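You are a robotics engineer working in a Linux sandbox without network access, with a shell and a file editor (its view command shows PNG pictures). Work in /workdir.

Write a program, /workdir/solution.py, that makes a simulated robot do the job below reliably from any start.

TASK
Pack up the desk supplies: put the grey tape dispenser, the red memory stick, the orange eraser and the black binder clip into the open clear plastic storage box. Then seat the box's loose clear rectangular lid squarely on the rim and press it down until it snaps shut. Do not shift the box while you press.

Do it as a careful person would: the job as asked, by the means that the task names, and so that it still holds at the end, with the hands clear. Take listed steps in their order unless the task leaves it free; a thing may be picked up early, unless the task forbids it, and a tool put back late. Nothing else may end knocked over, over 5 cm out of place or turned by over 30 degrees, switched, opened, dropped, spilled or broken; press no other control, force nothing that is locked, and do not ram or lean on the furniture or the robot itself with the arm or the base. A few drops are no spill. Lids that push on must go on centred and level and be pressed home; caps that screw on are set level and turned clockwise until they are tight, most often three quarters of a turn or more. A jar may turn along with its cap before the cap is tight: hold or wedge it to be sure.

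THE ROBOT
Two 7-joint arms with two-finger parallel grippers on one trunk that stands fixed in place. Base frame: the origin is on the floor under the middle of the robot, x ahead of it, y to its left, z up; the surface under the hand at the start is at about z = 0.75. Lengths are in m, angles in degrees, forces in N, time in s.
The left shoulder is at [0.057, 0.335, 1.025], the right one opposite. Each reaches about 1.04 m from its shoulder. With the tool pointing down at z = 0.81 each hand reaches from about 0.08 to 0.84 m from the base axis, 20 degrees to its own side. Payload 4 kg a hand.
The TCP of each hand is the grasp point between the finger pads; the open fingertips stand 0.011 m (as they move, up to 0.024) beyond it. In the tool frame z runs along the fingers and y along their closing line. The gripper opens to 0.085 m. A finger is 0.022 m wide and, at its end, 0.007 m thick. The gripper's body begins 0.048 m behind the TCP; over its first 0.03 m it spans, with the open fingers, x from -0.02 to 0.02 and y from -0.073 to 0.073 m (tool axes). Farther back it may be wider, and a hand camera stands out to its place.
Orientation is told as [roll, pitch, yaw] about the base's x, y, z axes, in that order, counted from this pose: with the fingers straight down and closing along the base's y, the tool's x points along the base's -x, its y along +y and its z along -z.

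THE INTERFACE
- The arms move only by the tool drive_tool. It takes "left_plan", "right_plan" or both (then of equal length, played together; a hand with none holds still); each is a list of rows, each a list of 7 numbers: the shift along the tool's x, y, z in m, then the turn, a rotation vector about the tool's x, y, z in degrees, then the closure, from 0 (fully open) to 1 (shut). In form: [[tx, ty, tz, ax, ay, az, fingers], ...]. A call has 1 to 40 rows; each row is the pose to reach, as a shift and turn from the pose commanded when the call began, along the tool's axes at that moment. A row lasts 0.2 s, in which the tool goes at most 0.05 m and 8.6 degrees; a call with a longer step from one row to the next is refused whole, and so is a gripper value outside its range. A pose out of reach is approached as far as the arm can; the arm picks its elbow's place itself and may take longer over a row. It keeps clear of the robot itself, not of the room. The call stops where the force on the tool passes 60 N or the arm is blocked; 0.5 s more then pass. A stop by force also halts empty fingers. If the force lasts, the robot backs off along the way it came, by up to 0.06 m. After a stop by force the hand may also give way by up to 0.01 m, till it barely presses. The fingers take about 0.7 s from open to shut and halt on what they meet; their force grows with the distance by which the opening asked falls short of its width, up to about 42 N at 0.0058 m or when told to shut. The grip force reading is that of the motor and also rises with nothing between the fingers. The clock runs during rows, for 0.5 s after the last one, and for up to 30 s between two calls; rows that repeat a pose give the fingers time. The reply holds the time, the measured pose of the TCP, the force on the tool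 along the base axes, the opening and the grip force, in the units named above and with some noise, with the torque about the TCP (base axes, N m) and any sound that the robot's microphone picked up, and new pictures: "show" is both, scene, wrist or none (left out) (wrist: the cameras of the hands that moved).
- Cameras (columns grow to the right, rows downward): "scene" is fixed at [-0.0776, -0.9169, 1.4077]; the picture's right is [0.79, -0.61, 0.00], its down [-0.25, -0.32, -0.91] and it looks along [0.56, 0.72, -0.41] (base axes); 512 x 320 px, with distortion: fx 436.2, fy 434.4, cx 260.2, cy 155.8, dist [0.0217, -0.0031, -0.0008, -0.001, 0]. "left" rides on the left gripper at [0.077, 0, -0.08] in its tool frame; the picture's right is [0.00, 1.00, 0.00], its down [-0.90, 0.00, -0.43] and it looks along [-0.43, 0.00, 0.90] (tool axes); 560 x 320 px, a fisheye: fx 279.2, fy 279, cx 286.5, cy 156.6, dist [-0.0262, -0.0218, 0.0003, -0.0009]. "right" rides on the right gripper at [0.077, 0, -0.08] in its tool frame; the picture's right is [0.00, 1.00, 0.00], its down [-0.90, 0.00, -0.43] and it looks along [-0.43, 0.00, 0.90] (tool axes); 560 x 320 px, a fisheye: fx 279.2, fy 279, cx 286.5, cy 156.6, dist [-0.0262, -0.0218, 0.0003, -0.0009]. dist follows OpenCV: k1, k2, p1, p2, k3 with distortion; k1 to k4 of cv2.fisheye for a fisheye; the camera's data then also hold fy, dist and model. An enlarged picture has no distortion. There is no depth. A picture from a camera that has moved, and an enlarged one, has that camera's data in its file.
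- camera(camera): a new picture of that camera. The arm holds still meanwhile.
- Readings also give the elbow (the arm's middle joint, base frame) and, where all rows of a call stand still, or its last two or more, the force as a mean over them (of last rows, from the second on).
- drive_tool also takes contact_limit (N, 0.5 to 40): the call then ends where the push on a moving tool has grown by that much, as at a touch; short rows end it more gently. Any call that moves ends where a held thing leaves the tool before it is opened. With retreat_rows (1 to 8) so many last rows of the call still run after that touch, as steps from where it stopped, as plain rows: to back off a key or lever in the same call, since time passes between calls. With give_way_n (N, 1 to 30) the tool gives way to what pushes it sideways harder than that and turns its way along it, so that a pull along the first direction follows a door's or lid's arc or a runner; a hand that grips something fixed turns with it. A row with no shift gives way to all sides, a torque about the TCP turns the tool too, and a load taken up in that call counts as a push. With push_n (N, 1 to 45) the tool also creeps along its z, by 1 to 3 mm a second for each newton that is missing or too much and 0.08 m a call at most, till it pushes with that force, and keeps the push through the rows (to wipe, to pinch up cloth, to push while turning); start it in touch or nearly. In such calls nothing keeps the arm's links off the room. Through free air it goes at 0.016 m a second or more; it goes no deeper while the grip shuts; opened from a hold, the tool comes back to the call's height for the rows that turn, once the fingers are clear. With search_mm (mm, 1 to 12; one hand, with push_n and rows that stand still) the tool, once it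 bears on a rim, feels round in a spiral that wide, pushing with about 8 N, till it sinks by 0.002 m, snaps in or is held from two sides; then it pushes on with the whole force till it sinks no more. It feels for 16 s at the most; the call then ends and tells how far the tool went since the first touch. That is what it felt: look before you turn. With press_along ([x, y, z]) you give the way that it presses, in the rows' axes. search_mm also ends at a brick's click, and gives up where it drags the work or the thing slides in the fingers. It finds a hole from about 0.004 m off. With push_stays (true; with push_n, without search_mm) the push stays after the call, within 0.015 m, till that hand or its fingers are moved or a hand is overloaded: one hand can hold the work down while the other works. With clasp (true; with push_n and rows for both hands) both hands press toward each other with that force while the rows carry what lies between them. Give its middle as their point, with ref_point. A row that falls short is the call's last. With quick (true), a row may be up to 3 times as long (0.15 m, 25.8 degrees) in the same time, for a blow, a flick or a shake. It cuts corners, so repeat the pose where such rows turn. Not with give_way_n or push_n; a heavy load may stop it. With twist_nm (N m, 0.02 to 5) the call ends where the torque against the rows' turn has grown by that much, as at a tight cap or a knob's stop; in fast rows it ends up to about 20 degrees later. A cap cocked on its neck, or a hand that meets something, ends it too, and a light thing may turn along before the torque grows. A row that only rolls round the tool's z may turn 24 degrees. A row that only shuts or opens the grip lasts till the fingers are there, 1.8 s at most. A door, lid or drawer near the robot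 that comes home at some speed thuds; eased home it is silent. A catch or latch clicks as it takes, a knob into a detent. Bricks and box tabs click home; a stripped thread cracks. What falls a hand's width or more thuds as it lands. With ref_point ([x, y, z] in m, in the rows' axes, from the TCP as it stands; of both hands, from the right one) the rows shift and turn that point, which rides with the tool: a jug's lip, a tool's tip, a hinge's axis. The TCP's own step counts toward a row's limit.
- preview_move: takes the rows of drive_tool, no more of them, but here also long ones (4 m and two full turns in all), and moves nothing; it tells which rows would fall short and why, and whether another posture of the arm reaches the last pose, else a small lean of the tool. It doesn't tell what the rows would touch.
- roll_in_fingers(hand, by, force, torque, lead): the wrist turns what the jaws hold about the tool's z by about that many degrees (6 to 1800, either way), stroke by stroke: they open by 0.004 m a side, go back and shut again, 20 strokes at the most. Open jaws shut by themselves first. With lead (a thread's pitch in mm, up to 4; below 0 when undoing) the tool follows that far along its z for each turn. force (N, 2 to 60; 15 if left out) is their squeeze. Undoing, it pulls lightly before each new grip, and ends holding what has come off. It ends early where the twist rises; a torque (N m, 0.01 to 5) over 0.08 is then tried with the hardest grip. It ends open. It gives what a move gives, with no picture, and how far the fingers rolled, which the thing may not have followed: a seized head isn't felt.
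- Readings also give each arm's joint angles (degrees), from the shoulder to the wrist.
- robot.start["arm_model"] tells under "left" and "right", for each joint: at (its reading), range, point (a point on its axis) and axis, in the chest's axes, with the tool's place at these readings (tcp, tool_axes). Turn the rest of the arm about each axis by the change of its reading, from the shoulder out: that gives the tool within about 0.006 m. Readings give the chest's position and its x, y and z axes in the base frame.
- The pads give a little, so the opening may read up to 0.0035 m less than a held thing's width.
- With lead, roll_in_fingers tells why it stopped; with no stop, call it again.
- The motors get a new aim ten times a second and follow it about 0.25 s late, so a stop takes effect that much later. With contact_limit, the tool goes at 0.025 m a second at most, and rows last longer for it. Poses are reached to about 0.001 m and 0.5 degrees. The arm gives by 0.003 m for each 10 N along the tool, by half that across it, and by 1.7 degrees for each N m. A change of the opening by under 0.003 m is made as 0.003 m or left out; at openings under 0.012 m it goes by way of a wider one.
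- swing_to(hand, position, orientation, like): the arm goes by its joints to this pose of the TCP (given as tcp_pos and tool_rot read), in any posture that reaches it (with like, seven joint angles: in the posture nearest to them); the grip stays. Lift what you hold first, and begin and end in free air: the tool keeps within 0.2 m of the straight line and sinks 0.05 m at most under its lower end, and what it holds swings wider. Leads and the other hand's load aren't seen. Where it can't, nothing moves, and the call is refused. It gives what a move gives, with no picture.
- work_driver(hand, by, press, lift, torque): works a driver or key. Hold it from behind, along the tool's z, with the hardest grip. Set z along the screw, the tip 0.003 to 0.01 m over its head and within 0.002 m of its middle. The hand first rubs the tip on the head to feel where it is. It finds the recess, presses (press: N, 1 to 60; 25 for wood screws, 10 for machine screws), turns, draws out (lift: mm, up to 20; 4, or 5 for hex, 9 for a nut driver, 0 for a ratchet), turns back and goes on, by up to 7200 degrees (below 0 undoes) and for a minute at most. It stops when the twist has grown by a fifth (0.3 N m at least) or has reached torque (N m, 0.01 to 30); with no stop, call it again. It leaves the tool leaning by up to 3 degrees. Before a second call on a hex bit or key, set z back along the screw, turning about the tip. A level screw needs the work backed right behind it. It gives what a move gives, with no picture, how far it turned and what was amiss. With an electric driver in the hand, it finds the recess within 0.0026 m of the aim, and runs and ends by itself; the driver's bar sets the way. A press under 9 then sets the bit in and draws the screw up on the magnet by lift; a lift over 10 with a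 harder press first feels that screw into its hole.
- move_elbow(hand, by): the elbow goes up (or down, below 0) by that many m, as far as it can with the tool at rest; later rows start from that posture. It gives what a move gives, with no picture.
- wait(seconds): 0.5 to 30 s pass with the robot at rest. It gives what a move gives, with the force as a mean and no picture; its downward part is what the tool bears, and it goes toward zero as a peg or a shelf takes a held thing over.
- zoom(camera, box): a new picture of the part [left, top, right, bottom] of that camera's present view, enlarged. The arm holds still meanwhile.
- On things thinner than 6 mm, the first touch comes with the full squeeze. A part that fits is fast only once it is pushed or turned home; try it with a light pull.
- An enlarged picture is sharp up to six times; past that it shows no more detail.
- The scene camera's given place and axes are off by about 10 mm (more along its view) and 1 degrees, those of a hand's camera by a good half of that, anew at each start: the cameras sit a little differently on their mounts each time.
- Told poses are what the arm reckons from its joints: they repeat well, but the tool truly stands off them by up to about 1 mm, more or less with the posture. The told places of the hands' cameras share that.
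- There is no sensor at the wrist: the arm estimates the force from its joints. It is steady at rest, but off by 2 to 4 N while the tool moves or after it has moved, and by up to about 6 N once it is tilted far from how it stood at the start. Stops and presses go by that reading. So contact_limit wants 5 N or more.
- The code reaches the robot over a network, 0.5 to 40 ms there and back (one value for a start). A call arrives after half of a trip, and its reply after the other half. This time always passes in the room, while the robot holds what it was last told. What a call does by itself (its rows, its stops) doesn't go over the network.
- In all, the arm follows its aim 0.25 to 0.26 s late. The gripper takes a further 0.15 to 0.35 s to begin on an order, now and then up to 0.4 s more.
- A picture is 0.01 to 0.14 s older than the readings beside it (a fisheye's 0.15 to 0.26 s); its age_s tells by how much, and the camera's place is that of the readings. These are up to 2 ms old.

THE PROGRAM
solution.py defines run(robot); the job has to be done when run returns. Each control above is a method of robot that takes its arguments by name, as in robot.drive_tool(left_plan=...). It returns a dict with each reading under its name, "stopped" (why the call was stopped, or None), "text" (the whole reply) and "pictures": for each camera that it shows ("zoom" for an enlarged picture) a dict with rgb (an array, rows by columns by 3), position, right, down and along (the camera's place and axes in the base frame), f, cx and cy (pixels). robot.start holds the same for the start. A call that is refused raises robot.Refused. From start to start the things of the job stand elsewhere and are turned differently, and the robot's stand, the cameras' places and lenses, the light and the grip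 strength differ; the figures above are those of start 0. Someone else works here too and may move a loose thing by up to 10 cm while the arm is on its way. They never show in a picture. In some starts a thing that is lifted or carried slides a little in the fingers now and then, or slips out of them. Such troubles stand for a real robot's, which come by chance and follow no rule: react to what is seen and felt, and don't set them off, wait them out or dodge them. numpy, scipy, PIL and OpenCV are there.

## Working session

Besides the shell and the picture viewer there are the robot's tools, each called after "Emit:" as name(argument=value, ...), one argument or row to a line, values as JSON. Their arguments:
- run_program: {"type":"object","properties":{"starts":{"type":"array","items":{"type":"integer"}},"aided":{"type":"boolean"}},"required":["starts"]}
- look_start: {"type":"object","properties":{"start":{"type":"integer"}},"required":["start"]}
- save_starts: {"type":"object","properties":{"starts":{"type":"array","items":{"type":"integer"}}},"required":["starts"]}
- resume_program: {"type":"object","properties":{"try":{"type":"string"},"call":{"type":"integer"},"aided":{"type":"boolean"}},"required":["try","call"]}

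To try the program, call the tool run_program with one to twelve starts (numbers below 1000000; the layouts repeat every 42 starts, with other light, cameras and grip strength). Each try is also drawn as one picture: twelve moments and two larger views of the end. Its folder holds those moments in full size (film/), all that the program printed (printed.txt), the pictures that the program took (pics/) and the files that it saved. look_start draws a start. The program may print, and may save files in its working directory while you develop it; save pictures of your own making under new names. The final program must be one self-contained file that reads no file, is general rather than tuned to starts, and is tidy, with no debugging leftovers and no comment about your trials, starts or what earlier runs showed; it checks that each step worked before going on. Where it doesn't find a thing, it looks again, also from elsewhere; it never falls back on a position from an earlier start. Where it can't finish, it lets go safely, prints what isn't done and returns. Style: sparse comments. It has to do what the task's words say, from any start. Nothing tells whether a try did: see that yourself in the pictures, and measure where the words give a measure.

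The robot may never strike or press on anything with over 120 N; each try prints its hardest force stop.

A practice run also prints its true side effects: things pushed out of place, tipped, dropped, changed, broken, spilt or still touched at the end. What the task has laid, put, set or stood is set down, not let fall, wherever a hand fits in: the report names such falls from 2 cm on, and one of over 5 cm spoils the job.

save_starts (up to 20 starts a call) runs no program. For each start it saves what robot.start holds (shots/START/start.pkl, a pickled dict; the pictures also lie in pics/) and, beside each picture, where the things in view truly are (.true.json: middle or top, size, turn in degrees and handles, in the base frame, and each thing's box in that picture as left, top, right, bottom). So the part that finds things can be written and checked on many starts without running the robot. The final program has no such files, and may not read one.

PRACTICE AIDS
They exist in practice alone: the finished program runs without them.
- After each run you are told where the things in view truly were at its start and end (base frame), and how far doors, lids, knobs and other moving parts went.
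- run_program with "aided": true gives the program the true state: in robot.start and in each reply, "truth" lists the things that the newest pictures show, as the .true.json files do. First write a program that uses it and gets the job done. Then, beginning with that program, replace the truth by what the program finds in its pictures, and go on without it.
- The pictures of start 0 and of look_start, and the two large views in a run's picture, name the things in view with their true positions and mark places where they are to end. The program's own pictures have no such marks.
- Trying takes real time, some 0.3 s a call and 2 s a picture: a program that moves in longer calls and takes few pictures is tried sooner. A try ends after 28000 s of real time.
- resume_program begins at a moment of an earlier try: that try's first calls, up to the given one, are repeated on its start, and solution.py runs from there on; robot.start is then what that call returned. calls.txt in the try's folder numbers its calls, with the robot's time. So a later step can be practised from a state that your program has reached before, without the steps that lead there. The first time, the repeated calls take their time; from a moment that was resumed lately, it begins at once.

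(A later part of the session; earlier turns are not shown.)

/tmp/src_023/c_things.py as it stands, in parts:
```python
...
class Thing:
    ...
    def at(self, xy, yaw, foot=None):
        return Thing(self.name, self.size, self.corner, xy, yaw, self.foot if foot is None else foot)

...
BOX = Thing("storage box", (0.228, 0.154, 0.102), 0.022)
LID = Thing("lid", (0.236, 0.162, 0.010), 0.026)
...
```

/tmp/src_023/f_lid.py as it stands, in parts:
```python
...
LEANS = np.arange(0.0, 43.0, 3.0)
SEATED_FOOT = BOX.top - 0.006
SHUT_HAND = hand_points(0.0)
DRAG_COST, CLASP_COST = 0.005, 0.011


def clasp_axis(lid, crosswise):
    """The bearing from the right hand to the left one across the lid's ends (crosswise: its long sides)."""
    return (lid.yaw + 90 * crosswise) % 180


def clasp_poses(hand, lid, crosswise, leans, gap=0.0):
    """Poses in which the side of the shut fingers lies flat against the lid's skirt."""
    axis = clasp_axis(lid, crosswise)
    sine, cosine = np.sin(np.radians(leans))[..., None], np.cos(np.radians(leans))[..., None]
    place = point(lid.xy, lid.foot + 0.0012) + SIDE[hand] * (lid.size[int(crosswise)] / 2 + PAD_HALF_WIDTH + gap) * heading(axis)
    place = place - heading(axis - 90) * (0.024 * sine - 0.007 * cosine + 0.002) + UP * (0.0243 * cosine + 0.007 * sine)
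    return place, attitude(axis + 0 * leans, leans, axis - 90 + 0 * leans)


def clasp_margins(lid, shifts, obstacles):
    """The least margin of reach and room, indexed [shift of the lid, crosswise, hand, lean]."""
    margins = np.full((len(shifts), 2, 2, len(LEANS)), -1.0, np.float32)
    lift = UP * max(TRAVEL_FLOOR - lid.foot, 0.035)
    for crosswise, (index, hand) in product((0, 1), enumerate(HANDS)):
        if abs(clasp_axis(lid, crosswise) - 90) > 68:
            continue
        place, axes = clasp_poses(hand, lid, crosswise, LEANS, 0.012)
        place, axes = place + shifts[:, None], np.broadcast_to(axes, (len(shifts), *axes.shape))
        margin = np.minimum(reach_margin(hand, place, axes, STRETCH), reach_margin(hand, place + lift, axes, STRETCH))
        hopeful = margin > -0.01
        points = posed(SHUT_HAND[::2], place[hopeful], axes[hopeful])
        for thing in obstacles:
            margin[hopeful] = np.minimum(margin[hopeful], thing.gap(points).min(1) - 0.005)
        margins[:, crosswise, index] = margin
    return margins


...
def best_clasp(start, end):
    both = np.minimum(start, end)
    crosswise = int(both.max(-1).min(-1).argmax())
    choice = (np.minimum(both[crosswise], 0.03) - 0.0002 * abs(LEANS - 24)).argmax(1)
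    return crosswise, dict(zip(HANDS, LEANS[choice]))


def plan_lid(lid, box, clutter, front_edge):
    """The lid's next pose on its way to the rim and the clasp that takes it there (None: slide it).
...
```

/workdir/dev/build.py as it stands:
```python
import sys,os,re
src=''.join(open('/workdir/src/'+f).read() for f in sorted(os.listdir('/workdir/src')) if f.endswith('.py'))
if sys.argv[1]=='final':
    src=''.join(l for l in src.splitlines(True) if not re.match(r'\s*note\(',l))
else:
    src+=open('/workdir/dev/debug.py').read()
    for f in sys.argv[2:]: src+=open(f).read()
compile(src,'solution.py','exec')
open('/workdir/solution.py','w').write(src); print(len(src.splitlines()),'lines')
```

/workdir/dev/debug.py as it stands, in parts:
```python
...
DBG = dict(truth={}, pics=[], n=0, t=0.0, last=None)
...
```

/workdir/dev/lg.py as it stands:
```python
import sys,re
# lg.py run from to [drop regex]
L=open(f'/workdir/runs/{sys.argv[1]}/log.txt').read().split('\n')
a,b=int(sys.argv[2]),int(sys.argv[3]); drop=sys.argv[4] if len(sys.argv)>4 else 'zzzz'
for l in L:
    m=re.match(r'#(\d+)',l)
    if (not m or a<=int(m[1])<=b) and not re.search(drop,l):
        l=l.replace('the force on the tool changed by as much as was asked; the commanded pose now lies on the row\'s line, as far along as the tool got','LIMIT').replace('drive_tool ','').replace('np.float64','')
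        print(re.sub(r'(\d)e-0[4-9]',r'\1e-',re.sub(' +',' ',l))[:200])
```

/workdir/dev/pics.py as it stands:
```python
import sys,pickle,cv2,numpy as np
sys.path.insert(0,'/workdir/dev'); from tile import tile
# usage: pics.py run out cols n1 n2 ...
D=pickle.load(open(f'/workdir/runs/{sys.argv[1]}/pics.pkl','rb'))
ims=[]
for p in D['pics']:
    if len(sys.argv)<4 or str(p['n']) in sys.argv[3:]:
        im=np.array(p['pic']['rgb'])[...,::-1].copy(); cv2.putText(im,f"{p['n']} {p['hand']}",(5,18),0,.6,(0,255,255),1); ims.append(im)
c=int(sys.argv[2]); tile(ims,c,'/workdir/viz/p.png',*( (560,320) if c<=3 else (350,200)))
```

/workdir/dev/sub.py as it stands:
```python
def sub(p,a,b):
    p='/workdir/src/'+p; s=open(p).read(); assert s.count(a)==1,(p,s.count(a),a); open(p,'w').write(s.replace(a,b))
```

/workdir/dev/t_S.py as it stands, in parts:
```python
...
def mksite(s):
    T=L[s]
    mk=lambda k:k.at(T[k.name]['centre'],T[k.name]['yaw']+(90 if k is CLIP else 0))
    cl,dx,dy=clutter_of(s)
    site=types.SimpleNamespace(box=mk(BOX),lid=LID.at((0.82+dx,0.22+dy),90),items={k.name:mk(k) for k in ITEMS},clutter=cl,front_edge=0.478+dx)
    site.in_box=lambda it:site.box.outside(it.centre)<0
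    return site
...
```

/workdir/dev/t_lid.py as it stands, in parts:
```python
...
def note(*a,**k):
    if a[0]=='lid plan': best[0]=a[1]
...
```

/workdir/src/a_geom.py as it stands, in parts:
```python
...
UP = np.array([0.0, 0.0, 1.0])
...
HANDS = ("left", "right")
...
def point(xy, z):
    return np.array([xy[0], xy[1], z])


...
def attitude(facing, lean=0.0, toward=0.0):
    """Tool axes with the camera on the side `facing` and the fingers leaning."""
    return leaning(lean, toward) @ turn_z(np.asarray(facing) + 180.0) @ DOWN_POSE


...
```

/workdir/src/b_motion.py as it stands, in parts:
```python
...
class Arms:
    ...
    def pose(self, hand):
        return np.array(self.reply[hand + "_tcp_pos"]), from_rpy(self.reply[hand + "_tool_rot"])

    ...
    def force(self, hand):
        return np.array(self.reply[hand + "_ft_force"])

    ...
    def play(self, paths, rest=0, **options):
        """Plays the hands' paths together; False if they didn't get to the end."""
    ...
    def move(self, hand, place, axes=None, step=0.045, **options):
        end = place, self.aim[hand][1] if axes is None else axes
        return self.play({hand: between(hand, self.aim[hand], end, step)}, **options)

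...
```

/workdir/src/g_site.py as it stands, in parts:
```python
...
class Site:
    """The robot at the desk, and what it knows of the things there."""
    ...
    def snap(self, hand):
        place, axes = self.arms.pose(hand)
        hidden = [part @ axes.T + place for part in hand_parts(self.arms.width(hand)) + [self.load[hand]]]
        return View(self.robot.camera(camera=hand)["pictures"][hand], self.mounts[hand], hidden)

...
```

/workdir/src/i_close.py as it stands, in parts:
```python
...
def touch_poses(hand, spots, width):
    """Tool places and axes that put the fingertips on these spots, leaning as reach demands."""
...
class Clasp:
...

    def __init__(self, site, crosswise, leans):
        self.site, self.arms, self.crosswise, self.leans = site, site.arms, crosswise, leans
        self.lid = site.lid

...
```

```bash
cd /workdir; python dev/lg.py 025_start4 27 400 "pre-grasp|eased|follow"
```

```text
#27 t53 calibrated right <storag 0.790,-0.052,41 err 0.0,-2.0,0.4> 0.8467 [0.0975 -1.37 -10.8 0.0747 0.635 -0.1]
#27 t53 survey 1 <tape d 0.685,-0.384,-35 err -0.6,-1.4,0.0>
#27 t53 survey 1 <memory 0.617,0.121,3 err -0.9,-0.8,0.7>
#27 t53 survey 1 <eraser 0.554,-0.078,115 err -1.5,-0.4,0.6>
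#27 t53 survey 2 <binder 0.592,0.229,-149 err -3.4,-1.7,-4.4>
#27 t53 front edge 0.5320
#29 t58 close look tape dispenser <tape d 0.686,-0.384,-35 err -0.4,-0.7,0.0> 0.1641
#29 t58 plan tape dispenser right 0 0.0123 0.0064 [0.02 12.6 3.99 0 0.88 -0.1 0 0.18 0.48 -0.43 0.28 -0.01]
#34 t70 gripped 0.0595 0.0580 <tape d 0.686,-0.384,-35 err -0.4,-0.7,0.0>
#35 t70 TRUE tape dispenser [0.661, -0.375, 0.912] -35 tilt 1 [0.875, 0.948]
#36 t71 TRUE tape dispenser [0.766, -0.072, 0.912] 41 tilt 3 [0.874, 0.951]
#37 t75 moved? <storag 0.790,-0.052,41 err 0.0,-2.0,0.4> 0.0943 0.0000 0.0000
#38 t75 TRUE tape dispenser [0.772, -0.068, 0.791] 41 tilt 2 [0.754, 0.828]
#38 t80 put 0.0013 0.0589 [0.2 -0.3 -3.3] <tape d 0.773,-0.067,42 err 1.1,1.2,0.6>
#42 t85 close look tape dispenser <tape d 0.772,-0.070,41 err -0.8,-2.1,0.0> 0.2786
#42 t85 room <tape d 0.772,-0.070,41 err -0.8,-2.1,0.0> 0.0029 0.0352 right 0.0041 [0.1 20.5 -0.35 0.03 0.17 -0.11 0.23 0.24 2.21 -0.2 0.15 -0.01]
#46 t96 gripped 0.0189 0.0190 <tape d 0.772,-0.070,41 err -1.8,-2.1,0.0>
#47 t96 TRUE tape dispenser [0.775, -0.069, 0.794] 41 tilt 0 [0.757, 0.83]
#48 t98 TRUE tape dispenser [0.763, -0.051, 0.79] 42 tilt 0 [0.754, 0.826]
#48 t99 SAYS stopped in row 5 (right hand): the held thing left the tool; the commanded pose is now the measured one (r [0.77 -0.0227 0.848] [-0.7 -0.8 2] [11 63 -25 46 15 53 15])
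#49 t99 TRUE tape dispenser [0.77, -0.06, 0.79] 40 tilt 0 [0.754, 0.826]
#49 t99 TRUE storage box [0.797, -0.059, 0.801] 39 tilt 0 [0.75, 0.852]
#52 t104 close look tape dispenser <tape d 0.769,-0.062,40 err -0.8,-1.6,0.0> 0.2102
#52 t104 room <tape d 0.769,-0.062,40 err -0.8,-1.6,0.0> 0.0163 0.0343 right 0.0043 [0.45 19.6 -0.09 0.02 0.06 -0.12 0.22 -0.03 2.11 -1.25 0.1 -0.03]
#56 t115 gripped 0.0192 0.0190 <tape d 0.769,-0.062,40 err -0.8,-1.6,0.0>
#57 t115 TRUE tape dispenser [0.77, -0.06, 0.794] 40 tilt 0 [0.758, 0.831]
#58 t116 TRUE tape dispenser [0.755, -0.049, 0.8] 39 tilt 3 [0.76, 0.84]
#59 t118 TRUE tape dispenser [0.755, -0.049, 0.794] 39 tilt 3 [0.754, 0.834]
#60 t119 TRUE tape dispenser [0.757, -0.048, 0.79] 38 tilt 0 [0.754, 0.826]
#63 t124 close look tape dispenser <tape d 0.756,-0.050,39 err -0.7,-2.0,1.0> 0.1664
#63 t124 room <tape d 0.756,-0.050,39 err -0.7,-2.0,1.0> 0.0339 0.0383 right 0.0031 [0.14 18.4 3.26 0.03 0.18 -0.11 0.25 0.17 0.83 -3.8 0.14 -0.03]
#66 t131 close look memory stick <memory 0.619,0.121,2 err 0.8,-0.7,0.3> 0.0830
#66 t131 plan memory stick right 0 0.0089 0.0063 [0.39 23.5 -0.08 -0.01 0.8 0 -0.21 54.3 -17.9 -20.3 0.02 -0.03]
#72 t147 gripped 0.0189 0.0190 <memory 0.619,0.121,2 err 0.8,-0.7,0.3>
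#74 t149 TRUE memory stick [0.574, 0.12, 0.883] 2 tilt 0 [0.877, 0.888]
#75 t150 TRUE memory stick [0.819, -0.088, 0.894] 90 tilt 27 [0.876, 0.912]
#76 t154 moved? <storag 0.796,-0.059,39 err -1.4,-0.4,0.5> 0.5094 0.4717 0.0019
#77 t154 TRUE memory stick [0.819, -0.087, 0.774] 91 tilt 27 [0.756, 0.793]
#77 t160 put 0.0012 0.0189 [0 -0.7 -0.1] <memory 0.818,-0.086,90 err -0.8,1.2,-0.6>
#78 t160 TRUE memory stick [0.82, -0.085, 0.759] 91 tilt 0 [0.754, 0.765]
#81 t166 close look memory stick <memory 0.819,-0.086,90 err -0.8,-0.8,-1.0> 0.0446
#83 t168 close look eraser <eraser 0.556,-0.079,113 err -0.1,-0.5,-0.9> 0.0892
#83 t168 plan eraser right 0 0.0121 0.0065 [0.58 23.6 -0.1 -0 0.58 0.32 -0.2 123 12.2 -6.35 0.6 -0.01]
#88 t182 gripped 0.0221 0.0220 <eraser 0.556,-0.079,113 err -0.1,-0.5,0.1>
#90 t184 TRUE eraser [0.543, -0.047, 0.883] 113 tilt 0 [0.877, 0.889]
#91 t186 TRUE eraser [0.832, -0.044, 0.884] 161 tilt 15 [0.873, 0.895]
#92 t189 moved? <storag 0.795,-0.060,39 err -2.0,-1.3,0.4> 0.5660 0.5189 0.0019
#93 t189 TRUE eraser [0.872, -0.035, 0.765] 161 tilt 14 [0.754, 0.776]
#93 t194 put 0.0024 0.0221 [0.3 -2.7 2] <eraser 0.872,-0.037,162 err 0.1,-2.5,1.1>
#94 t194 TRUE eraser [0.872, -0.035, 0.76] 161 tilt 0 [0.754, 0.766]
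#97 t201 close look eraser <eraser 0.871,-0.036,161 err -0.8,-1.1,-0.4> 0.0512
#99 t203 outline right <storag 0.797,-0.061,39 err -0.2,-1.8,0.3> 0.8962
#102 t208 close look binder clip <binder 0.593,0.230,-148 err -2.0,-1.0,-3.1> 0.1689
#102 t208 plan binder clip left 0 0.0095 0.0076 [0.52 2.55 -3.83 -0.02 0.11 -0.17 -0.23 90.1 -26.1 -18.6 0.31 -0.03]
#107 t220 gripped 0.0323 0.0320 <binder 0.593,0.230,-148 err -2.0,-1.0,-1.1>
#109 t221 TRUE binder clip [0.594, 0.232, 0.885] 123 tilt 0 [0.876, 0.893]
#110 t223 TRUE binder clip [0.776, -0.094, 0.896] 39 tilt 32 [0.875, 0.918]
#111 t227 moved? <storag 0.797,-0.057,39 err 0.1,2.1,-0.0> 0.5566 0.5000 0.0047
#112 t227 TRUE binder clip [0.791, -0.117, 0.775] 39 tilt 32 [0.753, 0.797]
#112 t232 put 0.0014 0.0320 [2 -1.7 2.3] <binder 0.790,-0.113,130 err -1.5,3.9,1.1>
#113 t232 TRUE binder clip [0.79, -0.118, 0.762] 36 tilt 0 [0.754, 0.771]
#117 t243 close look binder clip <binder 0.788,-0.118,127 err -1.8,-0.0,0.7> 0.0264
#119 t245 outline right <storag 0.797,-0.061,39 err 0.1,-1.8,0.3> 0.8868
#122 t252 outline left <lid 0.870,0.218,90 err 0.4,-1.5,-0.4> 0.8909
#122 t252 lid plan -0.0250 None
```

```bash
cd /workdir; grep -H "left the tool\|thud\|out of reach\|WRIST\|blocked" runs/025*/log.txt | cut -c6-150; for s in 0 3 8; do echo == $s; python dev/lg.py 025_start$s 28 400 "pre-grasp|eased|follow|TRUE (tape|mem|era|bin)|moved|close look|clasp|outline|gripped|SAYS.*LIMIT|TRUE box lid" | cut -c1-130; done
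```

```text
025_start4/log.txt:#48 t99    SAYS drive_tool stopped in row 5 (right hand): the held thing left the tool; the commanded pose is now the measured
== 0
#29 t57 plan tape dispenser right 0 0.0126 0.0064 [0.42 13 1.54 0 0.6 -0.09 -0 -0.82 1.92 -0.65 0.34 -0]
#38 t80 put 0.0012 0.0580 [0.2 -1.9 -4.5] <tape d 0.763,-0.111,76 err 0.2,-1.8,-0.3>
#42 t86 room <tape d 0.765,-0.107,75 err 0.2,1.0,0.0> 0.0015 0.0348 right 0.0040 [0.09 18.9 -4.04 0.04 0.27 -0.11 0.23 0.57 0.55 1
#55 t111 room <tape d 0.728,-0.105,77 err -1.0,0.8,1.0> 0.0361 0.0389 right 0.0022 [1 -18.1 -3.59 0.03 0.15 -0.12 0.25 0.45 2.06 -
#58 t118 plan memory stick right 0 0.0128 0.0087 [0.41 15.6 -2.33 -0.02 0.39 0.32 -0.18 -63.4 24.1 8.23 0.53 -0]
#69 t150 put 0.0026 0.0188 [0.5 -1.1 3.5] <memory 0.813,-0.026,13 err -0.3,0.0,-1.7>
#77 t159 plan eraser right 0 0.0118 0.0067 [0.58 -1.42 0.27 0.01 0.65 -0.01 -0.2 89 19.7 -7.23 0.67 -0]
#87 t187 put 0.0013 0.0220 [1.3 -0.2 0.4] <eraser 0.800,-0.098,165 err -2.4,0.7,-0.2>
#94 t198 plan binder clip left 0 0.0108 0.0087 [1 7.38 4.29 -0.02 0 -0.2 -0.21 90.4 -12.3 -21.7 0.24 -0.01]
#104 t224 put 0.0023 0.0319 [0.4 -0.1 1.3] <binder 0.792,-0.141,168 err -1.5,1.9,3.3>
#114 t243 lid plan 0.0143 ([0.757 0.25] 90.04 0.7500 None)
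#118 t251 touch [0.000904 0.000682 7.43e-] [-0.3 0.1 3.6]
#127 t268 lid plan 0.0200 ([0.77 -0.0899] 76.13 0.8460 (0 {'left': (21.0), 'right': (33.0)}))
#141 t309 lid touch [0.000369 -9.25e- -0.000828] [-0.3 -0.6 6] False
#142 t312 SAYS heard: snap (r [0.775 -0.0885 0.88] [-5.3 -3.4 19.4] [11 62 -25 40 25 66 -10])
#142 t312 lid press [0.000869 7.45e- -0.00243] [-5.3 -3.4 19.4] True
#144 t315 lid probe [0.000369 0.000207 -0.00213] [-1.9 0.1 4.4] True

== 3
#29 t56 plan tape dispenser right 0 0.0088 0.0046 [0.77 -5.47 0.14 0 0.16 -0.11 -0.07 -0.7 0.47 -11 0.74 0]
#38 t79 put 0.0010 0.0581 [1.8 2.4 -5.3] <tape d 0.788,-0.114,103 err 0.1,0.5,0.1>
#42 t86 room <tape d 0.793,-0.112,105 err 1.1,1.3,1.0> 0.0170 0.0373 left 0.0040 [0.37 -29.2 -5.07 0.03 0.56 -0.11 0.24 0.79 4.61 
#49 t104 TRUE storage box [0.763, -0.095, 0.801] 100 tilt 0 [0.75, 0.852]
#57 t119 room <tape d 0.738,-0.122,106 err -0.2,1.0,1.0> 0.0294 0.0395 right 0.0020 [0.14 6.78 -4.51 0.03 0.35 -0.11 0.26 0.2 0.32
#68 t142 room <tape d 0.729,-0.126,103 err 0.9,-1.1,2.0> 0.0385 0.0397 right 0.0014 [0.91 -2.11 2.83 0.04 0.37 -0.12 0.26 0.6 0.61
#71 t148 plan memory stick left 0 0.0113 0.0075 [0.38 38.8 -0.44 -0.01 0.19 -0.22 -0.2 -129 -27.4 22.8 0.23 -0.01]
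#82 t169 plan memory stick left 0 0.0117 0.0063 [1 11.4 -0.06 -0.01 0.16 0.11 -0.2 126 -9.57 -20.2 0.1 -0.01]
#92 t193 put 0.0067 0.0187 [-1.8 2.4 8.4] <memory 0.787,-0.064,-131 err -2.1,0.8,-3.8>
#99 t206 plan eraser right 0 0.0119 0.0069 [0.51 9.51 0.37 0 0 0.34 -0.17 98.3 21.1 5.98 0.83 -0.02]
#109 t233 put 0.0002 0.0221 [1.6 0.7 -0.5] <eraser 0.772,-0.016,-160 err -1.5,-0.5,-0.3>
#116 t244 plan binder clip right 0 0.0168 0.0112 [0.76 0.87 -0.04 -0.02 0.5 -0.17 -0.2 92.5 -1.15 -22.7 0.07 -0.03]
#127 t274 put 0.0011 0.0320 [2.7 2.4 1.9] <binder 0.800,-0.128,-164 err -3.4,-0.2,2.7>
#136 t288 lid plan 0.0143 ([0.753 0.25] 89.89 0.7500 None)
#140 t297 SAYS stopped in row 9 (left hand): LIMIT (l [0.829 0.219 0.774] [-0.8 0 2.4] [16 69 24 44 -28 53 13])
#140 t297 touch [2.2e- -0.000288 0.000274] [-0.8 0 2.4]
#149 t313 lid plan 0.0200 ([0.762 -0.0958] 101.5 0.8460 (0 {'left': (15.0), 'right': (30.0)}))
#159 t342 SAYS heard: snap (l [0.733 0.0418 0.872] [-0.4 -1 1.9] [43 64 53 45 -41 71 -111]) (r [0.782 -0.235 0.87] [3.2 0.4 0] [-8
#163 t355 SAYS stopped in row 18 (right hand): LIMIT (r [0.768 -0.0945 0.882] [1 2.2 0.6] [15 62 -13 35 12 72 -4])
#163 t355 lid touch [0.000159 -0.000531 0.000136] [1 2.2 0.6] True
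#164 t358 SAYS stopped in row 14 (right hand): LIMIT (r [0.768 -0.0945 0.882] [0.2 0.7 2.2] [15 62 -13 36 12 70 -4])
#164 t358 lid press [-4.09e- -0.000531 0.000136] [0.2 0.7 2.2] True
#166 t361 SAYS stopped in row 10 (right hand): LIMIT (r [0.768 -0.093 0.882] [2.4 2.4 0.4] [15 63 -12 34 12 72 -3])
#166 t361 lid probe [0.000259 0.000969 -6.4e-] [2.4 2.4 0.4] True

== 8
#29 t57 plan tape dispenser right 0 0.0021 0.0043 [0.8 9.29 -1.3 0 0.54 -0.1 -0.09 180 5.06 -15.8 0.54 -0.01]
#38 t80 put 0.0030 0.0581 [-1.3 0.6 -6.5] <tape d 0.845,-0.107,-93 err -0.3,0.7,0.3>
#39 t80 TRUE storage box [0.829, -0.088, 0.801] 86 tilt 0 [0.75, 0.852]
#42 t87 room <tape d 0.851,-0.104,-93 err -0.5,1.7,0.0> 0.0243 0.0297 right -0.0881 [0.73 32 -8 0.03 0.54 -0.09 0.19 -180 1.08 -3.
#45 t93 plan memory stick left 0 -0.0248 -0.0024 [0.26 26.2 0 -0.01 0.32 -0.03 0.23 -96.2 -25.2 18.6 0.58 0]
#45 t93 aside left 0.0194 0.0151 [0.547 -0.103] onward right 0.0039 0.0050
#54 t118 put 0.0006 0.0191 [0 -0.1 -0.5] <memory 0.547,-0.103,-180 err 2.6,-0.1,0.0>
#59 t128 plan memory stick right 0 -0.0117 -0.0005 [0.65 -3.19 1.48 -0.02 0.28 -0.03 0.24 88.7 19 -13.7 0.28 -0.03]
#59 t128 aside left 0.0196 0.0151 [0.542 -0.0925] onward right 0.0029 0.0045
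#69 t160 put 0.0011 0.0188 [0.5 -1.1 -0.3] <memory 0.542,-0.092,0 err 0.1,0.5,0.0>
#74 t172 plan memory stick right 0 -0.0071 0.0012 [0.31 3.73 4.55 0 0.46 0.32 0.22 -92.1 15.9 -9.25 0.21 -0.03]
#74 t172 aside left 0.0195 0.0151 [0.545 -0.0846] onward right 0.0023 0.0040
#84 t208 put 0.0011 0.0188 [0.4 -0.7 -0.7] <memory 0.545,-0.085,180 err 3.2,0.4,-0.0>
#89 t217 plan memory stick right 0 0.0039 0.0038 [0.78 -7.55 -3.48 -0.01 0.64 0.35 0.18 93.8 19 -20.2 0.66 -0]
#100 t237 plan memory stick right 0 -0.0097 -0.0005 [0.79 0.78 -0.04 -0 0.66 -0.07 0.24 90 11.2 -9.95 0.03 -0.03]
#100 t237 aside left 0.0196 0.0151 [0.53 -0.0885] onward right -0.0086 -0.0004
#110 t262 SAYS stopped in row 11 (right hand): LIMIT (r [0.789 -0.105 0.822] [-0.7 0 3.2] [7 68 -26 37 18 64 -24])
#110 t262 put 0.0350 0.0188 [-0.7 0 3.2] <memory 0.789,-0.101,175 err -0.9,1.4,0.3>
#114 t272 put 0.0006 0.0188 [-0.6 0.9 3.4] <memory 0.789,-0.101,175 err 318.1,-28.6,-5.7>
#120 t281 plan memory stick right 0 0.0037 0.0040 [0.89 -12.2 0.27 0 0.07 0.35 0.19 96 23.4 -20.9 0.74 -0.03]
#129 t305 put 0.0009 0.0188 [-1.8 -1.2 2.6] <memory 0.805,-0.004,178 err -1.3,2.3,-0.2>
#135 t312 plan eraser right 90 0.0039 0.0074 [0.89 -8.29 -1.35 0 0.13 -0 0.23 -5.97 16.4 -14.4 0.87 -0.02]
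#145 t338 put 0.0010 0.0620 [-0.8 -2.4 2.5] <eraser 0.794,-0.086,82 err -1.9,2.0,0.8>
#152 t349 plan binder clip right 0 0.0042 0.0037 [0.78 -10.4 -3.32 -0.02 0.12 0.31 0.23 77.7 27.9 -19.6 0.54 -0.02]
#163 t378 put 0.0019 0.0323 [-2.6 -1.1 4.4] <binder 0.798,-0.015,161 err -4.2,2.4,-7.3>
#172 t392 lid plan 0.0083 ([0.828 -0.0863] 86.26 0.8460 (0 {'left': (27.0), 'right': (36.0)}))
#176 t406 SAYS stopped in row 14 (right hand): LIMIT (l [0.812 0.362 0.78] [2.1 -1.7 -1.2] [4 59 14 68 -26 28 -69]) (r [0.811 0.08
#184 t422 lid plan 0.0082 ([0.828 -0.086] 86.12 0.8460 (0 {'left': (27.0), 'right': (36.0)}))
#188 t436 SAYS stopped in row 14 (right hand): LIMIT (l [0.813 0.363 0.778] [1.1 -1.8 0.4] [5 60 16 68 -30 29 -67]) (r [0.811 0.08
#196 t453 lid plan 0.0100 ([0.829 -0.086] 85.91 0.8460 (0 {'left': (27.0), 'right': (36.0)}))
#200 t467 SAYS stopped in row 14 (right hand): LIMIT (l [0.812 0.362 0.778] [1.6 -1.1 0.9] [5 60 18 68 -32 29 -65]) (r [0.809 0.08
#208 t484 lid plan 0.0098 ([0.829 -0.086] 85.72 0.8460 (0 {'left': (27.0), 'right': (36.0)}))
#212 t498 SAYS stopped in row 14 (right hand): LIMIT (l [0.813 0.362 0.776] [1.9 -1.6 0.1] [6 60 19 68 -34 30 -64]) (r [0.811 0.08
#220 t515 lid plan 0.0093 ([0.803 0.225] 90.24 0.7500 None)
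#224 t524 touch [0.00118 -0.000169 -0.000326] [-0.4 -1.5 4.9]
#233 t540 lid plan 0.0146 ([0.83 -0.086] 85.48 0.8460 (0 {'left': (27.0), 'right': (36.0)}))
#247 t581 SAYS stopped in row 16 (right hand): LIMIT (r [0.83 -0.0863 0.886] [-3 -1.7 4.6] [5 70 -57 36 59 66 -18])
#247 t581 lid touch [4.02e- -0.00033 0.00301] [-3 -1.7 4.6] False
#248 t584 SAYS heard: snap (r [0.831 -0.0855 0.881] [-9.4 -3.2 21.4] [4 70 -56 37 59 64 -19])
#248 t584 lid press [0.00104 0.00047 -0.00189] [-9.4 -3.2 21.4] True
#250 t588 SAYS stopped in row 9 (right hand): LIMIT (r [0.83 -0.0852 0.881] [-0.7 -0.1 5.1] [5 70 -56 37 58 64 -18])
#250 t588 lid probe [-5.98e- 0.00077 -0.00149] [-0.7 -0.1 5.1] True
```

```bash
cd /workdir; python dev/lg.py 025_start3 42 82 "eased|follow" | cut -c1-150; echo; python dev/lg.py 025_start8 89 112 "eased|follow" | cut -c1-150;  python dev/lg.py 025_start8 172 178; python dev/lg.py 025_start8 233 250 | cut -c1-150
```

```text
#42 t86 close look tape dispenser <tape d 0.793,-0.112,105 err 1.1,1.3,1.0> 0.2250
#42 t86 room <tape d 0.793,-0.112,105 err 1.1,1.3,1.0> 0.0170 0.0373 left 0.0040 [0.37 -29.2 -5.07 0.03 0.56 -0.11 0.24 0.79 4.61 -1.43 0.71 -0.02]
#47 t103 gripped 0.0201 0.0190 <tape d 0.793,-0.112,105 err 1.1,1.3,1.0>
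#48 t103 TRUE tape dispenser [0.792, -0.111, 0.792] 104 tilt 3 [0.754, 0.83]
#49 t104 TRUE tape dispenser [0.738, -0.125, 0.802] 105 tilt 6 [0.759, 0.846]
#49 t104 TRUE storage box [0.763, -0.095, 0.801] 100 tilt 0 [0.75, 0.852]
#50 t105 TRUE tape dispenser [0.739, -0.125, 0.797] 105 tilt 5 [0.754, 0.84]
#51 t106 TRUE tape dispenser [0.738, -0.123, 0.79] 105 tilt 0 [0.754, 0.826]
#55 t117 close look tape dispenser <tape d 0.738,-0.125,107 err -0.1,-1.8,2.0> 0.3095
#57 t119 close look tape dispenser <tape d 0.738,-0.122,106 err -0.2,1.0,1.0> 0.1839
#57 t119 room <tape d 0.738,-0.122,106 err -0.2,1.0,1.0> 0.0294 0.0395 right 0.0020 [0.14 6.78 -4.51 0.03 0.35 -0.11 0.26 0.2 0.32 -3.12 0.28 -0.03]
#61 t132 gripped 0.0197 0.0190 <tape d 0.738,-0.122,106 err 0.8,1.0,1.0>
#62 t132 TRUE tape dispenser [0.739, -0.122, 0.793] 106 tilt 3 [0.754, 0.832]
#63 t132 TRUE tape dispenser [0.728, -0.126, 0.797] 101 tilt 3 [0.758, 0.836]
#64 t134 TRUE tape dispenser [0.728, -0.126, 0.793] 101 tilt 2 [0.754, 0.831]
#65 t135 TRUE tape dispenser [0.728, -0.125, 0.79] 101 tilt 0 [0.754, 0.826]
#68 t142 close look tape dispenser <tape d 0.729,-0.126,103 err 0.9,-1.1,2.0> 0.1685
#68 t142 room <tape d 0.729,-0.126,103 err 0.9,-1.1,2.0> 0.0385 0.0397 right 0.0014 [0.91 -2.11 2.83 0.04 0.37 -0.12 0.26 0.6 0.61 -2.95 0.44 -0.01]
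#71 t148 close look memory stick <memory 0.590,0.340,-53 err 1.0,0.7,0.1> 0.0687
#71 t148 plan memory stick left 0 0.0113 0.0075 [0.38 38.8 -0.44 -0.01 0.19 -0.22 -0.2 -129 -27.4 22.8 0.23 -0.01]
#73 t151 pre-grasp <memory 0.589,0.341,-53 err 0.2,1.6,-0.3> 0.0371
#75 t153 TRUE memory stick [0.529, 0.329, 0.755] -52 tilt 0 [0.75, 0.761]
#76 t160 gripped 0.0000 0.0190 <memory 0.590,0.340,-53 err 61.0,10.7,-0.9>
#80 t166 close look memory stick <memory 0.529,0.330,-52 err 0.1,1.5,0.1> 0.0784
#82 t169 close look memory stick <memory 0.530,0.329,-52 err 0.9,0.2,0.1> 0.0775
#82 t169 plan memory stick left 0 0.0117 0.0063 [1 11.4 -0.06 -0.01 0.16 0.11 -0.2 126 -9.57 -20.2 0.1 -0.01]


#89 t217 close look memory stick <memory 0.542,-0.085,-179 err -0.2,0.0,0.5> 0.0398
#89 t217 plan memory stick right 0 0.0039 0.0038 [0.78 -7.55 -3.48 -0.01 0.64 0.35 0.18 93.8 19 -20.2 0.66 -0]
#91 t220 pre-grasp <memory 0.543,-0.083,-180 err 0.7,1.5,0.1> 0.0844
#93 t222 TRUE memory stick [0.471, -0.073, 0.755] -180 tilt 0 [0.75, 0.761]
#94 t229 gripped 0.0000 0.0190 <memory 0.542,-0.085,-179 err 70.8,-12.0,0.5>
#98 t234 close look memory stick <memory 0.470,-0.072,-180 err -0.9,1.0,0.0> 0.0714
#100 t237 close look memory stick <memory 0.469,-0.072,-179 err -1.8,0.7,0.9> 0.0466
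#100 t237 plan memory stick right 0 -0.0097 -0.0005 [0.79 0.78 -0.04 -0 0.66 -0.07 0.24 90 11.2 -9.95 0.03 -0.03]
#100 t237 aside left 0.0196 0.0151 [0.53 -0.0885] onward right -0.0086 -0.0004
#102 t243 pre-grasp <memory 0.470,-0.071,-180 err -0.6,1.7,0.1> 0.0762
#105 t251 gripped 0.0188 0.0190 <memory 0.469,-0.072,-179 err -1.8,-0.3,-0.1>
#107 t252 TRUE memory stick [0.47, -0.073, 0.883] -179 tilt 0 [0.877, 0.888]
#108 t254 TRUE memory stick [0.79, -0.103, 0.889] 175 tilt 15 [0.876, 0.901]
#109 t257 moved? <storag 0.828,-0.087,86 err -1.0,1.5,0.1> 0.4245 0.3774 0.0010
#110 t257 TRUE memory stick [0.79, -0.102, 0.802] 175 tilt 15 [0.789, 0.814]
#110 t262 SAYS stopped in row 11 (right hand): LIMIT (r [0.789 -0.105 0.822] [-0.7 0 3.2] [7 68 -26 37 18 64 -24])
#110 t262 put 0.0350 0.0188 [-0.7 0 3.2] <memory 0.789,-0.101,175 err -0.9,1.4,0.3>
#111 t262 TRUE memory stick [0.79, -0.103, 0.888] 175 tilt 15 [0.876, 0.901]

#172 t392 outline left <lid 0.820,0.222,90 err 0.4,1.9,0.3> 0.8364
#172 t392 lid plan 0.0083 ([0.828 -0.0863] 86.26 0.8460 (0 {'left': (27.0), 'right': (36.0)}))
#175 t400 moved? <lid 0.819,0.222,90 err -1.1,1.8,0.2> 0.3818 0.4000 0.0016
#176 t406 SAYS stopped in row 14 (right hand): LIMIT (l [0.812 0.362 0.78] [2.1 -1.7 -1.2] [4 59 14 68 -26 28 -69]) (r [0.811 0.0801 0.786] [-4 -1.6 4.3] [28 77 -32 34 65 52 29])

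#233 t540 outline left <lid 0.804,0.225,90 err 0.4,1.9,0.1> 0.8455
#233 t540 lid plan 0.0146 ([0.83 -0.086] 85.48 0.8460 (0 {'left': (27.0), 'right': (36.0)}))
#236 t548 moved? <lid 0.803,0.225,90 err -1.5,2.0,0.1> 0.4000 0.4000 0.0020
#238 t556 clasp 0.0084 [1.3 3.3 0] [-1.9 -6.3 2.6] <lid 0.804,0.225,90 err 0.4,-0.1,0.1>
#239 t556 TRUE box lid [0.804, 0.224, 0.881] -90 tilt 0 [0.876, 0.887]
#239 t559 clasp 0.0082 [0.3 3.2 -1.5] [-1.5 -4.7 -1.1] <lid 0.804,0.225,90 err 0.4,0.9,0.1>
#240 t559 TRUE box lid [0.83, -0.086, 0.884] -95 tilt 1 [0.877, 0.891]
#240 t564 clasp 0.0086 [1.3 2.9 0.3] [-1.8 -1.8 1.1] <lid 0.830,-0.086,85 err 0.2,-0.0,0.5>
#241 t564 TRUE box lid [0.83, -0.087, 0.861] -95 tilt 1 [0.854, 0.868]
#241 t566 clasp 0.0086 [1.3 1.9 1.4] [-2.3 -3.2 1.7] <lid 0.830,-0.086,85 err 0.2,1.0,0.5>
#242 t566 TRUE box lid [0.83, -0.086, 0.854] -95 tilt 2 [0.845, 0.863]
#242 t568 clasp 0.0086 [0.5 2.7 1.7] [-2.3 -4.4 5.2] <lid 0.830,-0.086,85 err 0.2,-0.0,0.5>
#247 t581 SAYS stopped in row 16 (right hand): LIMIT (r [0.83 -0.0863 0.886] [-3 -1.7 4.6] [5 70 -57 36 59 66 -18])
#247 t581 lid touch [4.02e- -0.00033 0.00301] [-3 -1.7 4.6] False
#248 t581 TRUE box lid [0.831, -0.087, 0.85] -95 tilt 0 [0.845, 0.855]
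#248 t584 SAYS heard: snap (r [0.831 -0.0855 0.881] [-9.4 -3.2 21.4] [4 70 -56 37 59 64 -19])
#248 t584 lid press [0.00104 0.00047 -0.00189] [-9.4 -3.2 21.4] True
#250 t588 SAYS stopped in row 9 (right hand): LIMIT (r [0.83 -0.0852 0.881] [-0.7 -0.1 5.1] [5 70 -56 37 58 64 -18])
#250 t588 lid probe [-5.98e- 0.00077 -0.00149] [-0.7 -0.1 5.1] True
```

```bash
cd /workdir; cat dev/t_lid.py; cat > /tmp/q.py <<'E'
import sys; sys.argv=['x']
exec(open('/workdir/dev/t_S.py').read())
np.set_printoptions(linewidth=200,precision=0,suppress=True)
for s in (4,9):
    site=mksite(s); box=site.box; lid=site.lid
    seat=lid.at(box.xy,box.yaw,SEATED_FOOT)
    print(s,box.xy,box.yaw); print(clasp_margins(seat,np.zeros((1,3)),site.clutter)[0]*1000)
    print(plan_lid(lid,box,site.clutter,site.front_edge))
E
python /tmp/q.py
```

```text
__name__='x'
exec(open('/workdir/dev/t_plan3.py').read())
best=[0]
def note(*a,**k):
    if a[0]=='lid plan': best[0]=a[1]
for s in eval(sys.argv[1]):
    T=L[s]; t0=time.time(); cl,dx,dy=clutter_of(s)
    box=BOX.at(T[BOX.name]['centre'],T[BOX.name]['yaw']); lid=LID.at((0.82+dx,0.22+dy),90)
    txt=f'{s:2d} {box.xy} {box.yaw%180:4.0f}:'
    for k in range(6):
        st=plan_lid(lid,box,cl,0.475+dx)
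        if st is None: txt+=f' NONE'; break
        lid=st[0]; txt+=f' [{best[0]*1e3:.0f}]'
        txt+=f'drag{lid.xy.round(2)}' if st[1] is None else f'{"seat" if lid.foot>0.8 else lid.xy.round(2)} y{lid.yaw%180:.0f}{"X" if st[1][0] else ""} {st[1][1]["left"]:.0f}/{st[1][1]["right"]:.0f}'
        if lid.foot>0.8: break
    print(txt,f'{time.time()-t0:.0f}s',flush=True)
4 [ 1. -0.] 41.0
[[[-184. -169. -154. -139. -124. -109.  -94.  -79.  -65.  -51.  -37.  -23.  -10.    3.   15.]
  [  45.   52.   59.   65.   71.   75.   79.   81.   83.   85.   86.   86.   86.   85.   84.]]

 [[ -29.  -22.  -18.  -22.  -26.  -30.  -35.  -40.  -46.  -52.  -58.  -64.  -64.  -58.  -52.]
  [-124. -108.  -93.  -78.  -62.  -47.  -31.  -16.   -1.   14.   28.   25.   14.    0.  -16.]]]
(<x.Thing object at 0x7fbbbea9c850>, None)
9 [ 1. -0.] -156.0
[[[-269. -257. -245. -232. -220. -207. -195. -183. -172. -160. -149. -138. -128. -118. -108.]
  [  34.   36.   39.   41.   42.   44.   45.   47.   48.   48.   49.   49.   49.   49.   47.]]

 [[-101.  -90.  -79.  -68.  -57.  -46.  -35.  -25.  -14.   -5.  -13.  -22.  -31.  -40.  -49.]
  [-124. -107.  -91.  -74.  -57.  -40.  -23.   -7.   10.   27.   30.   29.   29.   25.   15.]]]
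None
```

```bash
cd /workdir; PYTHONPATH=dev python - <<'E'
from sub import sub
sub('f_lid.py','''DRAG_COST, CLASP_COST = 0.005, 0.011


def clasp_axis(lid, crosswise):
    """The bearing from the right hand to the left one across the lid's ends (crosswise: its long sides)."""
    return (lid.yaw + 90 * crosswise) % 180


def clasp_poses(hand, lid, crosswise, leans, gap=0.0):
    """Poses in which the side of the shut fingers lies flat against the lid's skirt."""
    axis = clasp_axis(lid, crosswise)
''','''DRAG_COST, CLASP_COST = 0.005, 0.011

# A clasp spans the lid's length (0) or width (1), with both cameras on the left (0) or right (180).
Style = namedtuple("Style", "span facing")
STYLES = [Style(*style) for style in product((0, 1), (0, 180))]


def clasp_axis(lid, style):
    """The bearing from the right hand to the left one."""
    return (lid.yaw + 90 * style.span) % 180


def clasp_poses(hand, lid, style, leans, gap=0.0):
    """Poses in which the side of the shut fingers lies flat against the lid's skirt."""
    axis = clasp_axis(lid, style)
''')
sub('f_lid.py','lid.size[int(crosswise)]','lid.size[style.span]')
sub('f_lid.py','attitude(axis + 0 * leans, leans','attitude(axis + style.facing + 0 * leans, leans')
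sub('f_lid.py','[shift of the lid, crosswise, hand, lean]','[shift of the lid, style, hand, lean]')
sub('f_lid.py','(len(shifts), 2, 2, len(LEANS))','(len(shifts), len(STYLES), 2, len(LEANS))')
sub('f_lid.py','''    for crosswise, (index, hand) in product((0, 1), enumerate(HANDS)):
        if abs(clasp_axis(lid, crosswise) - 90) > 68:
            continue
        place, axes = clasp_poses(hand, lid, crosswise, LEANS, 0.012)''','''    for style, hand in product(STYLES, HANDS):
        if abs(clasp_axis(lid, style) - 90) > 68:
            continue
        place, axes = clasp_poses(hand, lid, style, LEANS, 0.012)''')
sub('f_lid.py','margins[:, crosswise, index] = margin','margins[:, STYLES.index(style), HANDS.index(hand)] = margin')
sub('f_lid.py','''    crosswise = int(both.max(-1).min(-1).argmax())
    choice = (np.minimum(both[crosswise], 0.03) - 0.0002 * abs(LEANS - 24)).argmax(1)
    return crosswise, dict''','''    best = both.max(-1).min(-1).argmax()
    choice = (np.minimum(both[best], 0.03) - 0.0002 * abs(LEANS - 24)).argmax(1)
    return STYLES[best], dict''')
s=open('src/i_close.py').read().replace('crosswise','style'); open('src/i_close.py','w').write(s)
s=open('dev/t_lid.py').read().replace('{"X" if st[1][0] else ""}','{"X" if st[1][0][0] else ""}{"F" if st[1][0][1] else ""}'); open('dev/t_lid.py','w').write(s)
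E
export OMP_NUM_THREADS=1; (python dev/t_lid.py 'range(0,15)' > /tmp/a.txt & python dev/t_lid.py 'range(15,30)' > /tmp/b.txt; wait); cat /tmp/a.txt /tmp/b.txt
```

```text
 0 [ 0.768 -0.091]   76: [14]drag[0.74 0.23] [20]seat y76 21/33 1s
 1 [ 0.756 -0.127]    5: [2]drag[0.84 0.2 ] [8][0.69 0.18] y45 27/42 [20]seat y5XF 24/27 1s
 2 [ 0.839 -0.005]   53: [2]drag[0.79 0.28] [8][0.72 0.23] y60 21/42 [20]seat y53 42/30 1s
 3 [ 0.771 -0.091]  103: [8]drag[0.69 0.2 ] [14]seat y103 15/24 1s
 4 [ 0.79 -0.05]   41: [2]drag[0.79 0.25] [8][0.66 0.28] y60 24/39 [20]seat y41XF 30/42 1s
 5 [ 0.721 -0.039]  148: [1]drag[0.69 0.28] [8][0.66 0.35] y135 9/42 [20]seat y148F 9/42 1s
 6 [ 0.757 -0.032]  144: [-2]drag[0.74 0.28] [4][0.59 0.25] y60 18/42 [16]seat y144X 39/27 1s
 7 [ 0.73  -0.109]  157: [0]drag[0.72 0.23] [7][0.64 0.2 ] y135 0/24 [19]seat y157X 24/24 1s
 8 [ 0.833 -0.086]   86: [4]drag[0.79 0.23] [9]seat y86F 27/33 1s
 9 [ 0.83  -0.099]   24: [2]drag[0.84 0.2 ] [8][0.69 0.2 ] y60 27/42 [20]seat y24XF 39/39 1s
10 [ 0.82  -0.133]  178: [2]drag[0.84 0.2 ] [8][0.66 0.2 ] y45 27/42 [20]seat y178XF 36/27 1s
11 [ 0.793 -0.102]   15: [2]drag[0.77 0.2 ] [8][0.66 0.2 ] y45 15/30 [20]seat y15XF 27/27 1s
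12 [ 0.761 -0.063]   27: [2]drag[0.77 0.23] [8][0.62 0.23] y60 21/42 [20]seat y27XF 24/27 1s
13 [ 0.748 -0.036]   93: [14]drag[0.69 0.28] [20]seat y93 15/30 0s
14 [ 0.768 -0.08 ]  178: [2]drag[0.77 0.23] [8][0.62 0.23] y60 21/30 [20]seat y178XF 24/30 1s
15 [ 0.84  -0.139]   68: [2]drag[0.84 0.2 ] [8][0.74 0.15] y45 27/42 [20]seat y68 42/33 1s
16 [ 0.653 -0.137]   87: [14]drag[0.72 0.23] [20]seat y87 15/21 1s
17 [0.573 0.017]  171: [-3]drag[0.82 0.18] [2][0.59 0.25] y45 27/30 [15]drag[0.59 0.28] [20]seat y171X 0/24 1s
18 [ 0.738 -0.055]  155: [-1]drag[0.66 0.25] [5][0.59 0.25] y135 0/21 [18]seat y155X 24/0 1s
19 [ 0.801 -0.068]  130: [1]drag[0.74 0.23] [7][0.59 0.23] y45 18/36 [19]seat y130X 42/24 1s
20 [0.752 0.008]    2: [-3]drag[0.69 0.28] [4][0.59 0.3 ] y60 15/42 [16]seat y2XF 30/30 1s
21 [ 0.588 -0.091]  177: [2]drag[0.79 0.18] [8][0.66 0.15] y45 24/27 [20]seat y177XF 24/21 1s
22 [ 0.785 -0.089]    6: [2]drag[0.77 0.2 ] [8][0.66 0.2 ] y45 15/42 [20]seat y6XF 24/27 1s
23 [ 0.671 -0.053]   69: [13]drag[0.69 0.3 ] [20]seat y69 18/36 0s
24 [ 0.775 -0.09 ]  172: [2]drag[0.77 0.23] [8][0.64 0.18] y60 21/30 [20]seat y172XF 24/27 1s
25 [ 0.779 -0.031]  158: [-4]drag[0.69 0.28] [3][0.59 0.23] y120 9/24 [15]seat y158X 24/9 1s
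26 [0.731 0.005]   91: [11]drag[0.56 0.4 ] [20]seat y91 9/30 0s
27 [ 0.807 -0.024]  102: [13]drag[0.69 0.3 ] [20]seat y102 18/30 0s
28 [ 0.711 -0.122]   22: [2]drag[0.77 0.2 ] [8][0.66 0.2 ] y45 15/30 [20]seat y22XF 24/27 1s
29 [ 0.79 -0.07]    5: [2]drag[0.77 0.23] [8][0.62 0.23] y60 21/30 [20]seat y5XF 24/30 1s
```

```bash
cd /workdir; sed -n 164,172p runs/025_start1/calls.txt; cat > dev/exp_search.py <<'E'

def _run(robot):
    site = Site(robot); arms = site.arms; hand = 'right'; DBG['site'] = site
    arms.closure[hand] = 1.0
    site.box = BOX.at((0.755, -0.128), 5)
    top = point(site.box.xy, SEATED_FOOT + LID.size[2])
    (seat,), (above,), axes = touch_poses(hand, [top], 0.0)
    site.snap(hand)
    arms.move(hand, seat - 0.006 * UP, axes, step=0.002, contact_limit=6)
    note('lid touch', arms.pose(hand)[0] - seat, arms.force(hand), arms.snapped)
    arms.aim[hand] = arms.pose(hand)
    arms.play({hand: [arms.aim[hand]]}, rest=4, push_n=20, search_mm=7, press_along=[float(v) for v in -axes[2]])
    note('search', arms.pose(hand)[0] - seat, arms.force(hand), arms.snapped, arms.reply['text'][:400])
    arms.aim[hand] = arms.pose(hand)
    site.snap(hand); note(str(DBG['truth']['box lid']), str(DBG['truth']['storage box']))
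    arms.move(hand, above, axes, step=0.01)
    site.snap(hand); note(str(DBG['truth']['box lid']), str(DBG['truth']['storage box']), arms.snapped)
E
python dev/build.py dev dev/exp_search.py
```

```text
164 365.8 s drive_tool
165 367.1 s drive_tool
166 369.2 s drive_tool
167 370.7 s drive_tool
168 371.6 s drive_tool
169 375.4 s drive_tool
170 378.7 s drive_tool
171 382.8 s drive_tool
172 386.1 s drive_tool
1532 lines
```

Emit:
resume_program(
  try="025_start1",
  call=170,
  aided=true,
)

```text
start 1: the program ran to its end; ended at 399 s after 6 calls; force stops 0; side effects: none; picture: runs/026_start1/film.png
truly, at the start (base frame, m): tape dispenser middle [0.558, -0.388, 0.786], turned -157.0 degrees; storage box middle [0.756, -0.127, 0.801], turned 5.0 degrees; memory stick middle [0.698, 0.229, 0.755], turned -164.0 degrees; eraser middle [0.727, -0.288, 0.756], turned 173.0 degrees; binder clip middle [0.732, 0.126, 0.758], turned 146.0 degrees
truly, at the end (base frame, m): tape dispenser middle [0.734, -0.166, 0.79], turned -175.0 degrees; storage box middle [0.755, -0.127, 0.801], turned 5.0 degrees; memory stick middle [0.778, -0.092, 0.759], turned 105.0 degrees; eraser middle [0.72, -0.1, 0.76], turned -85.0 degrees; binder clip middle [0.818, -0.095, 0.762], turned 92.0 degrees; box lid middle [0.763, -0.127, 0.85], turned 5.0 degrees; torn wrapper middle [1.016, -0.015, 0.757], its own corners [[0.978, -0.039, 0.751], [1.045, -0.04, 0.767], [1.054, 0.011, 0.753], [0.985, 0.013, 0.77]], 89% lying open; tissue pack middle [1.122, -0.052, 0.783]; stapler arm middle [1.091, 0.058, 0.795], turned to -22.0 degrees (shut -22.0, open 0.0); file rack middle [0.993, -0.414, 0.891], turned -86.0 degrees; stapler middle [1.092, 0.06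, 0.763], turned -104.0 degrees
truly, parts that move: stapler arm turns from -22 (shut) to 0 (open) degrees: -22 at the start, -22 to -22 on the way, -22 at the end; clip box lid turns from 0 (shut) to 150 (open) degrees: -0 at the start, -0 to -0 on the way, -0 at the end; clear report folder cover flap turns from 0 (shut) to 180 (open) degrees: -0 at the start, -0 to -0 on the way, -0 at the end
calls 6 pics 3 cpu 0
```

```bash
cd /workdir; cut -c1-520 runs/026_start1/log.txt; python dev/pics.py 026_start1 3
```

```text
#2 t383    SAYS drive_tool stopped in row 17 (right hand): the force on the tool changed by as much as was asked; the commanded pose now lies on the row's line, as far along as the tool got (r [0.761 -0.126 0.887] [0.5 1.1 0.9] [9 60 -23 42 22 69 -8])
#2 t383 lid touch [0.000909 0.000472 0.00494] [0.5 1.1 0.9] False
#3 t383    TRUE box lid [0.763, -0.127, 0.85] 5 tilt 0 [0.845, 0.855]
#3 t397    SAYS drive_tool the right tool went since the first touch: [0.0048, -0.0031, -0.0067] | stopped in row 5 (right hand): it sank and bears again, or is held from two sides; the commanded pose is now the measured one (r [0.766 -0.129 0.88] [-0.1 1.7 1.8] [10 62 -22 37 21 72 -7])
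#3 t397 search [0.00581 -0.00263 -0.00206] [-0.1 1.7 1.8] False t: 397.2
left_tcp_pos: [0.4464, 0.4604, 1.1049]
left_tool_rot: [0.3, 25.5, -162.1]
left_ft_force: [-1.4, 2.3, 0.0]
left_mean force: [-2.01, 2.79, 0.32]
left_moment: [-0.2, -0.13, 0.14]
left_width: 0.0
left_grasp_force: 24.4
left_joint angles: [59.3, -16.7, 61.4, 107.0, 24.1, 57.5, -22.5]
left_elbow: [0.008, 0.4339, 1.4291]
right_tcp_pos: [0.7663, -0.129, 0.8799]
right_tool_rot: [0.0, 10.6, -163.4]
#4 t397 {'name': 'box lid', 'centre': [0.763, -0.127, 0.85], 'size': [0.236, 0.162, 0.01], 'yaw': 5.0, 'tilt': 0, 'foot_top_z': [0.845, 0.855]} {'name': 'storage box', 'centre': [0.755, -0.127, 0.801], 'size': [0.228, 0.154, 0.102], 'yaw': 5.0, 'tilt': 0, 'foot_top_z': [0.75, 0.852]}
#6 t399 {'name': 'box lid', 'centre': [0.763, -0.127, 0.85], 'size': [0.236, 0.162, 0.01], 'yaw': 5.0, 'tilt': 0, 'foot_top_z': [0.845, 0.855]} {'name': 'storage box', 'centre': [0.755, -0.127, 0.801], 'size': [0.228, 0.154, 0.102], 'yaw': 5.0, 'tilt': 0, 'foot_top_z': [0.75, 0.852]} False
```

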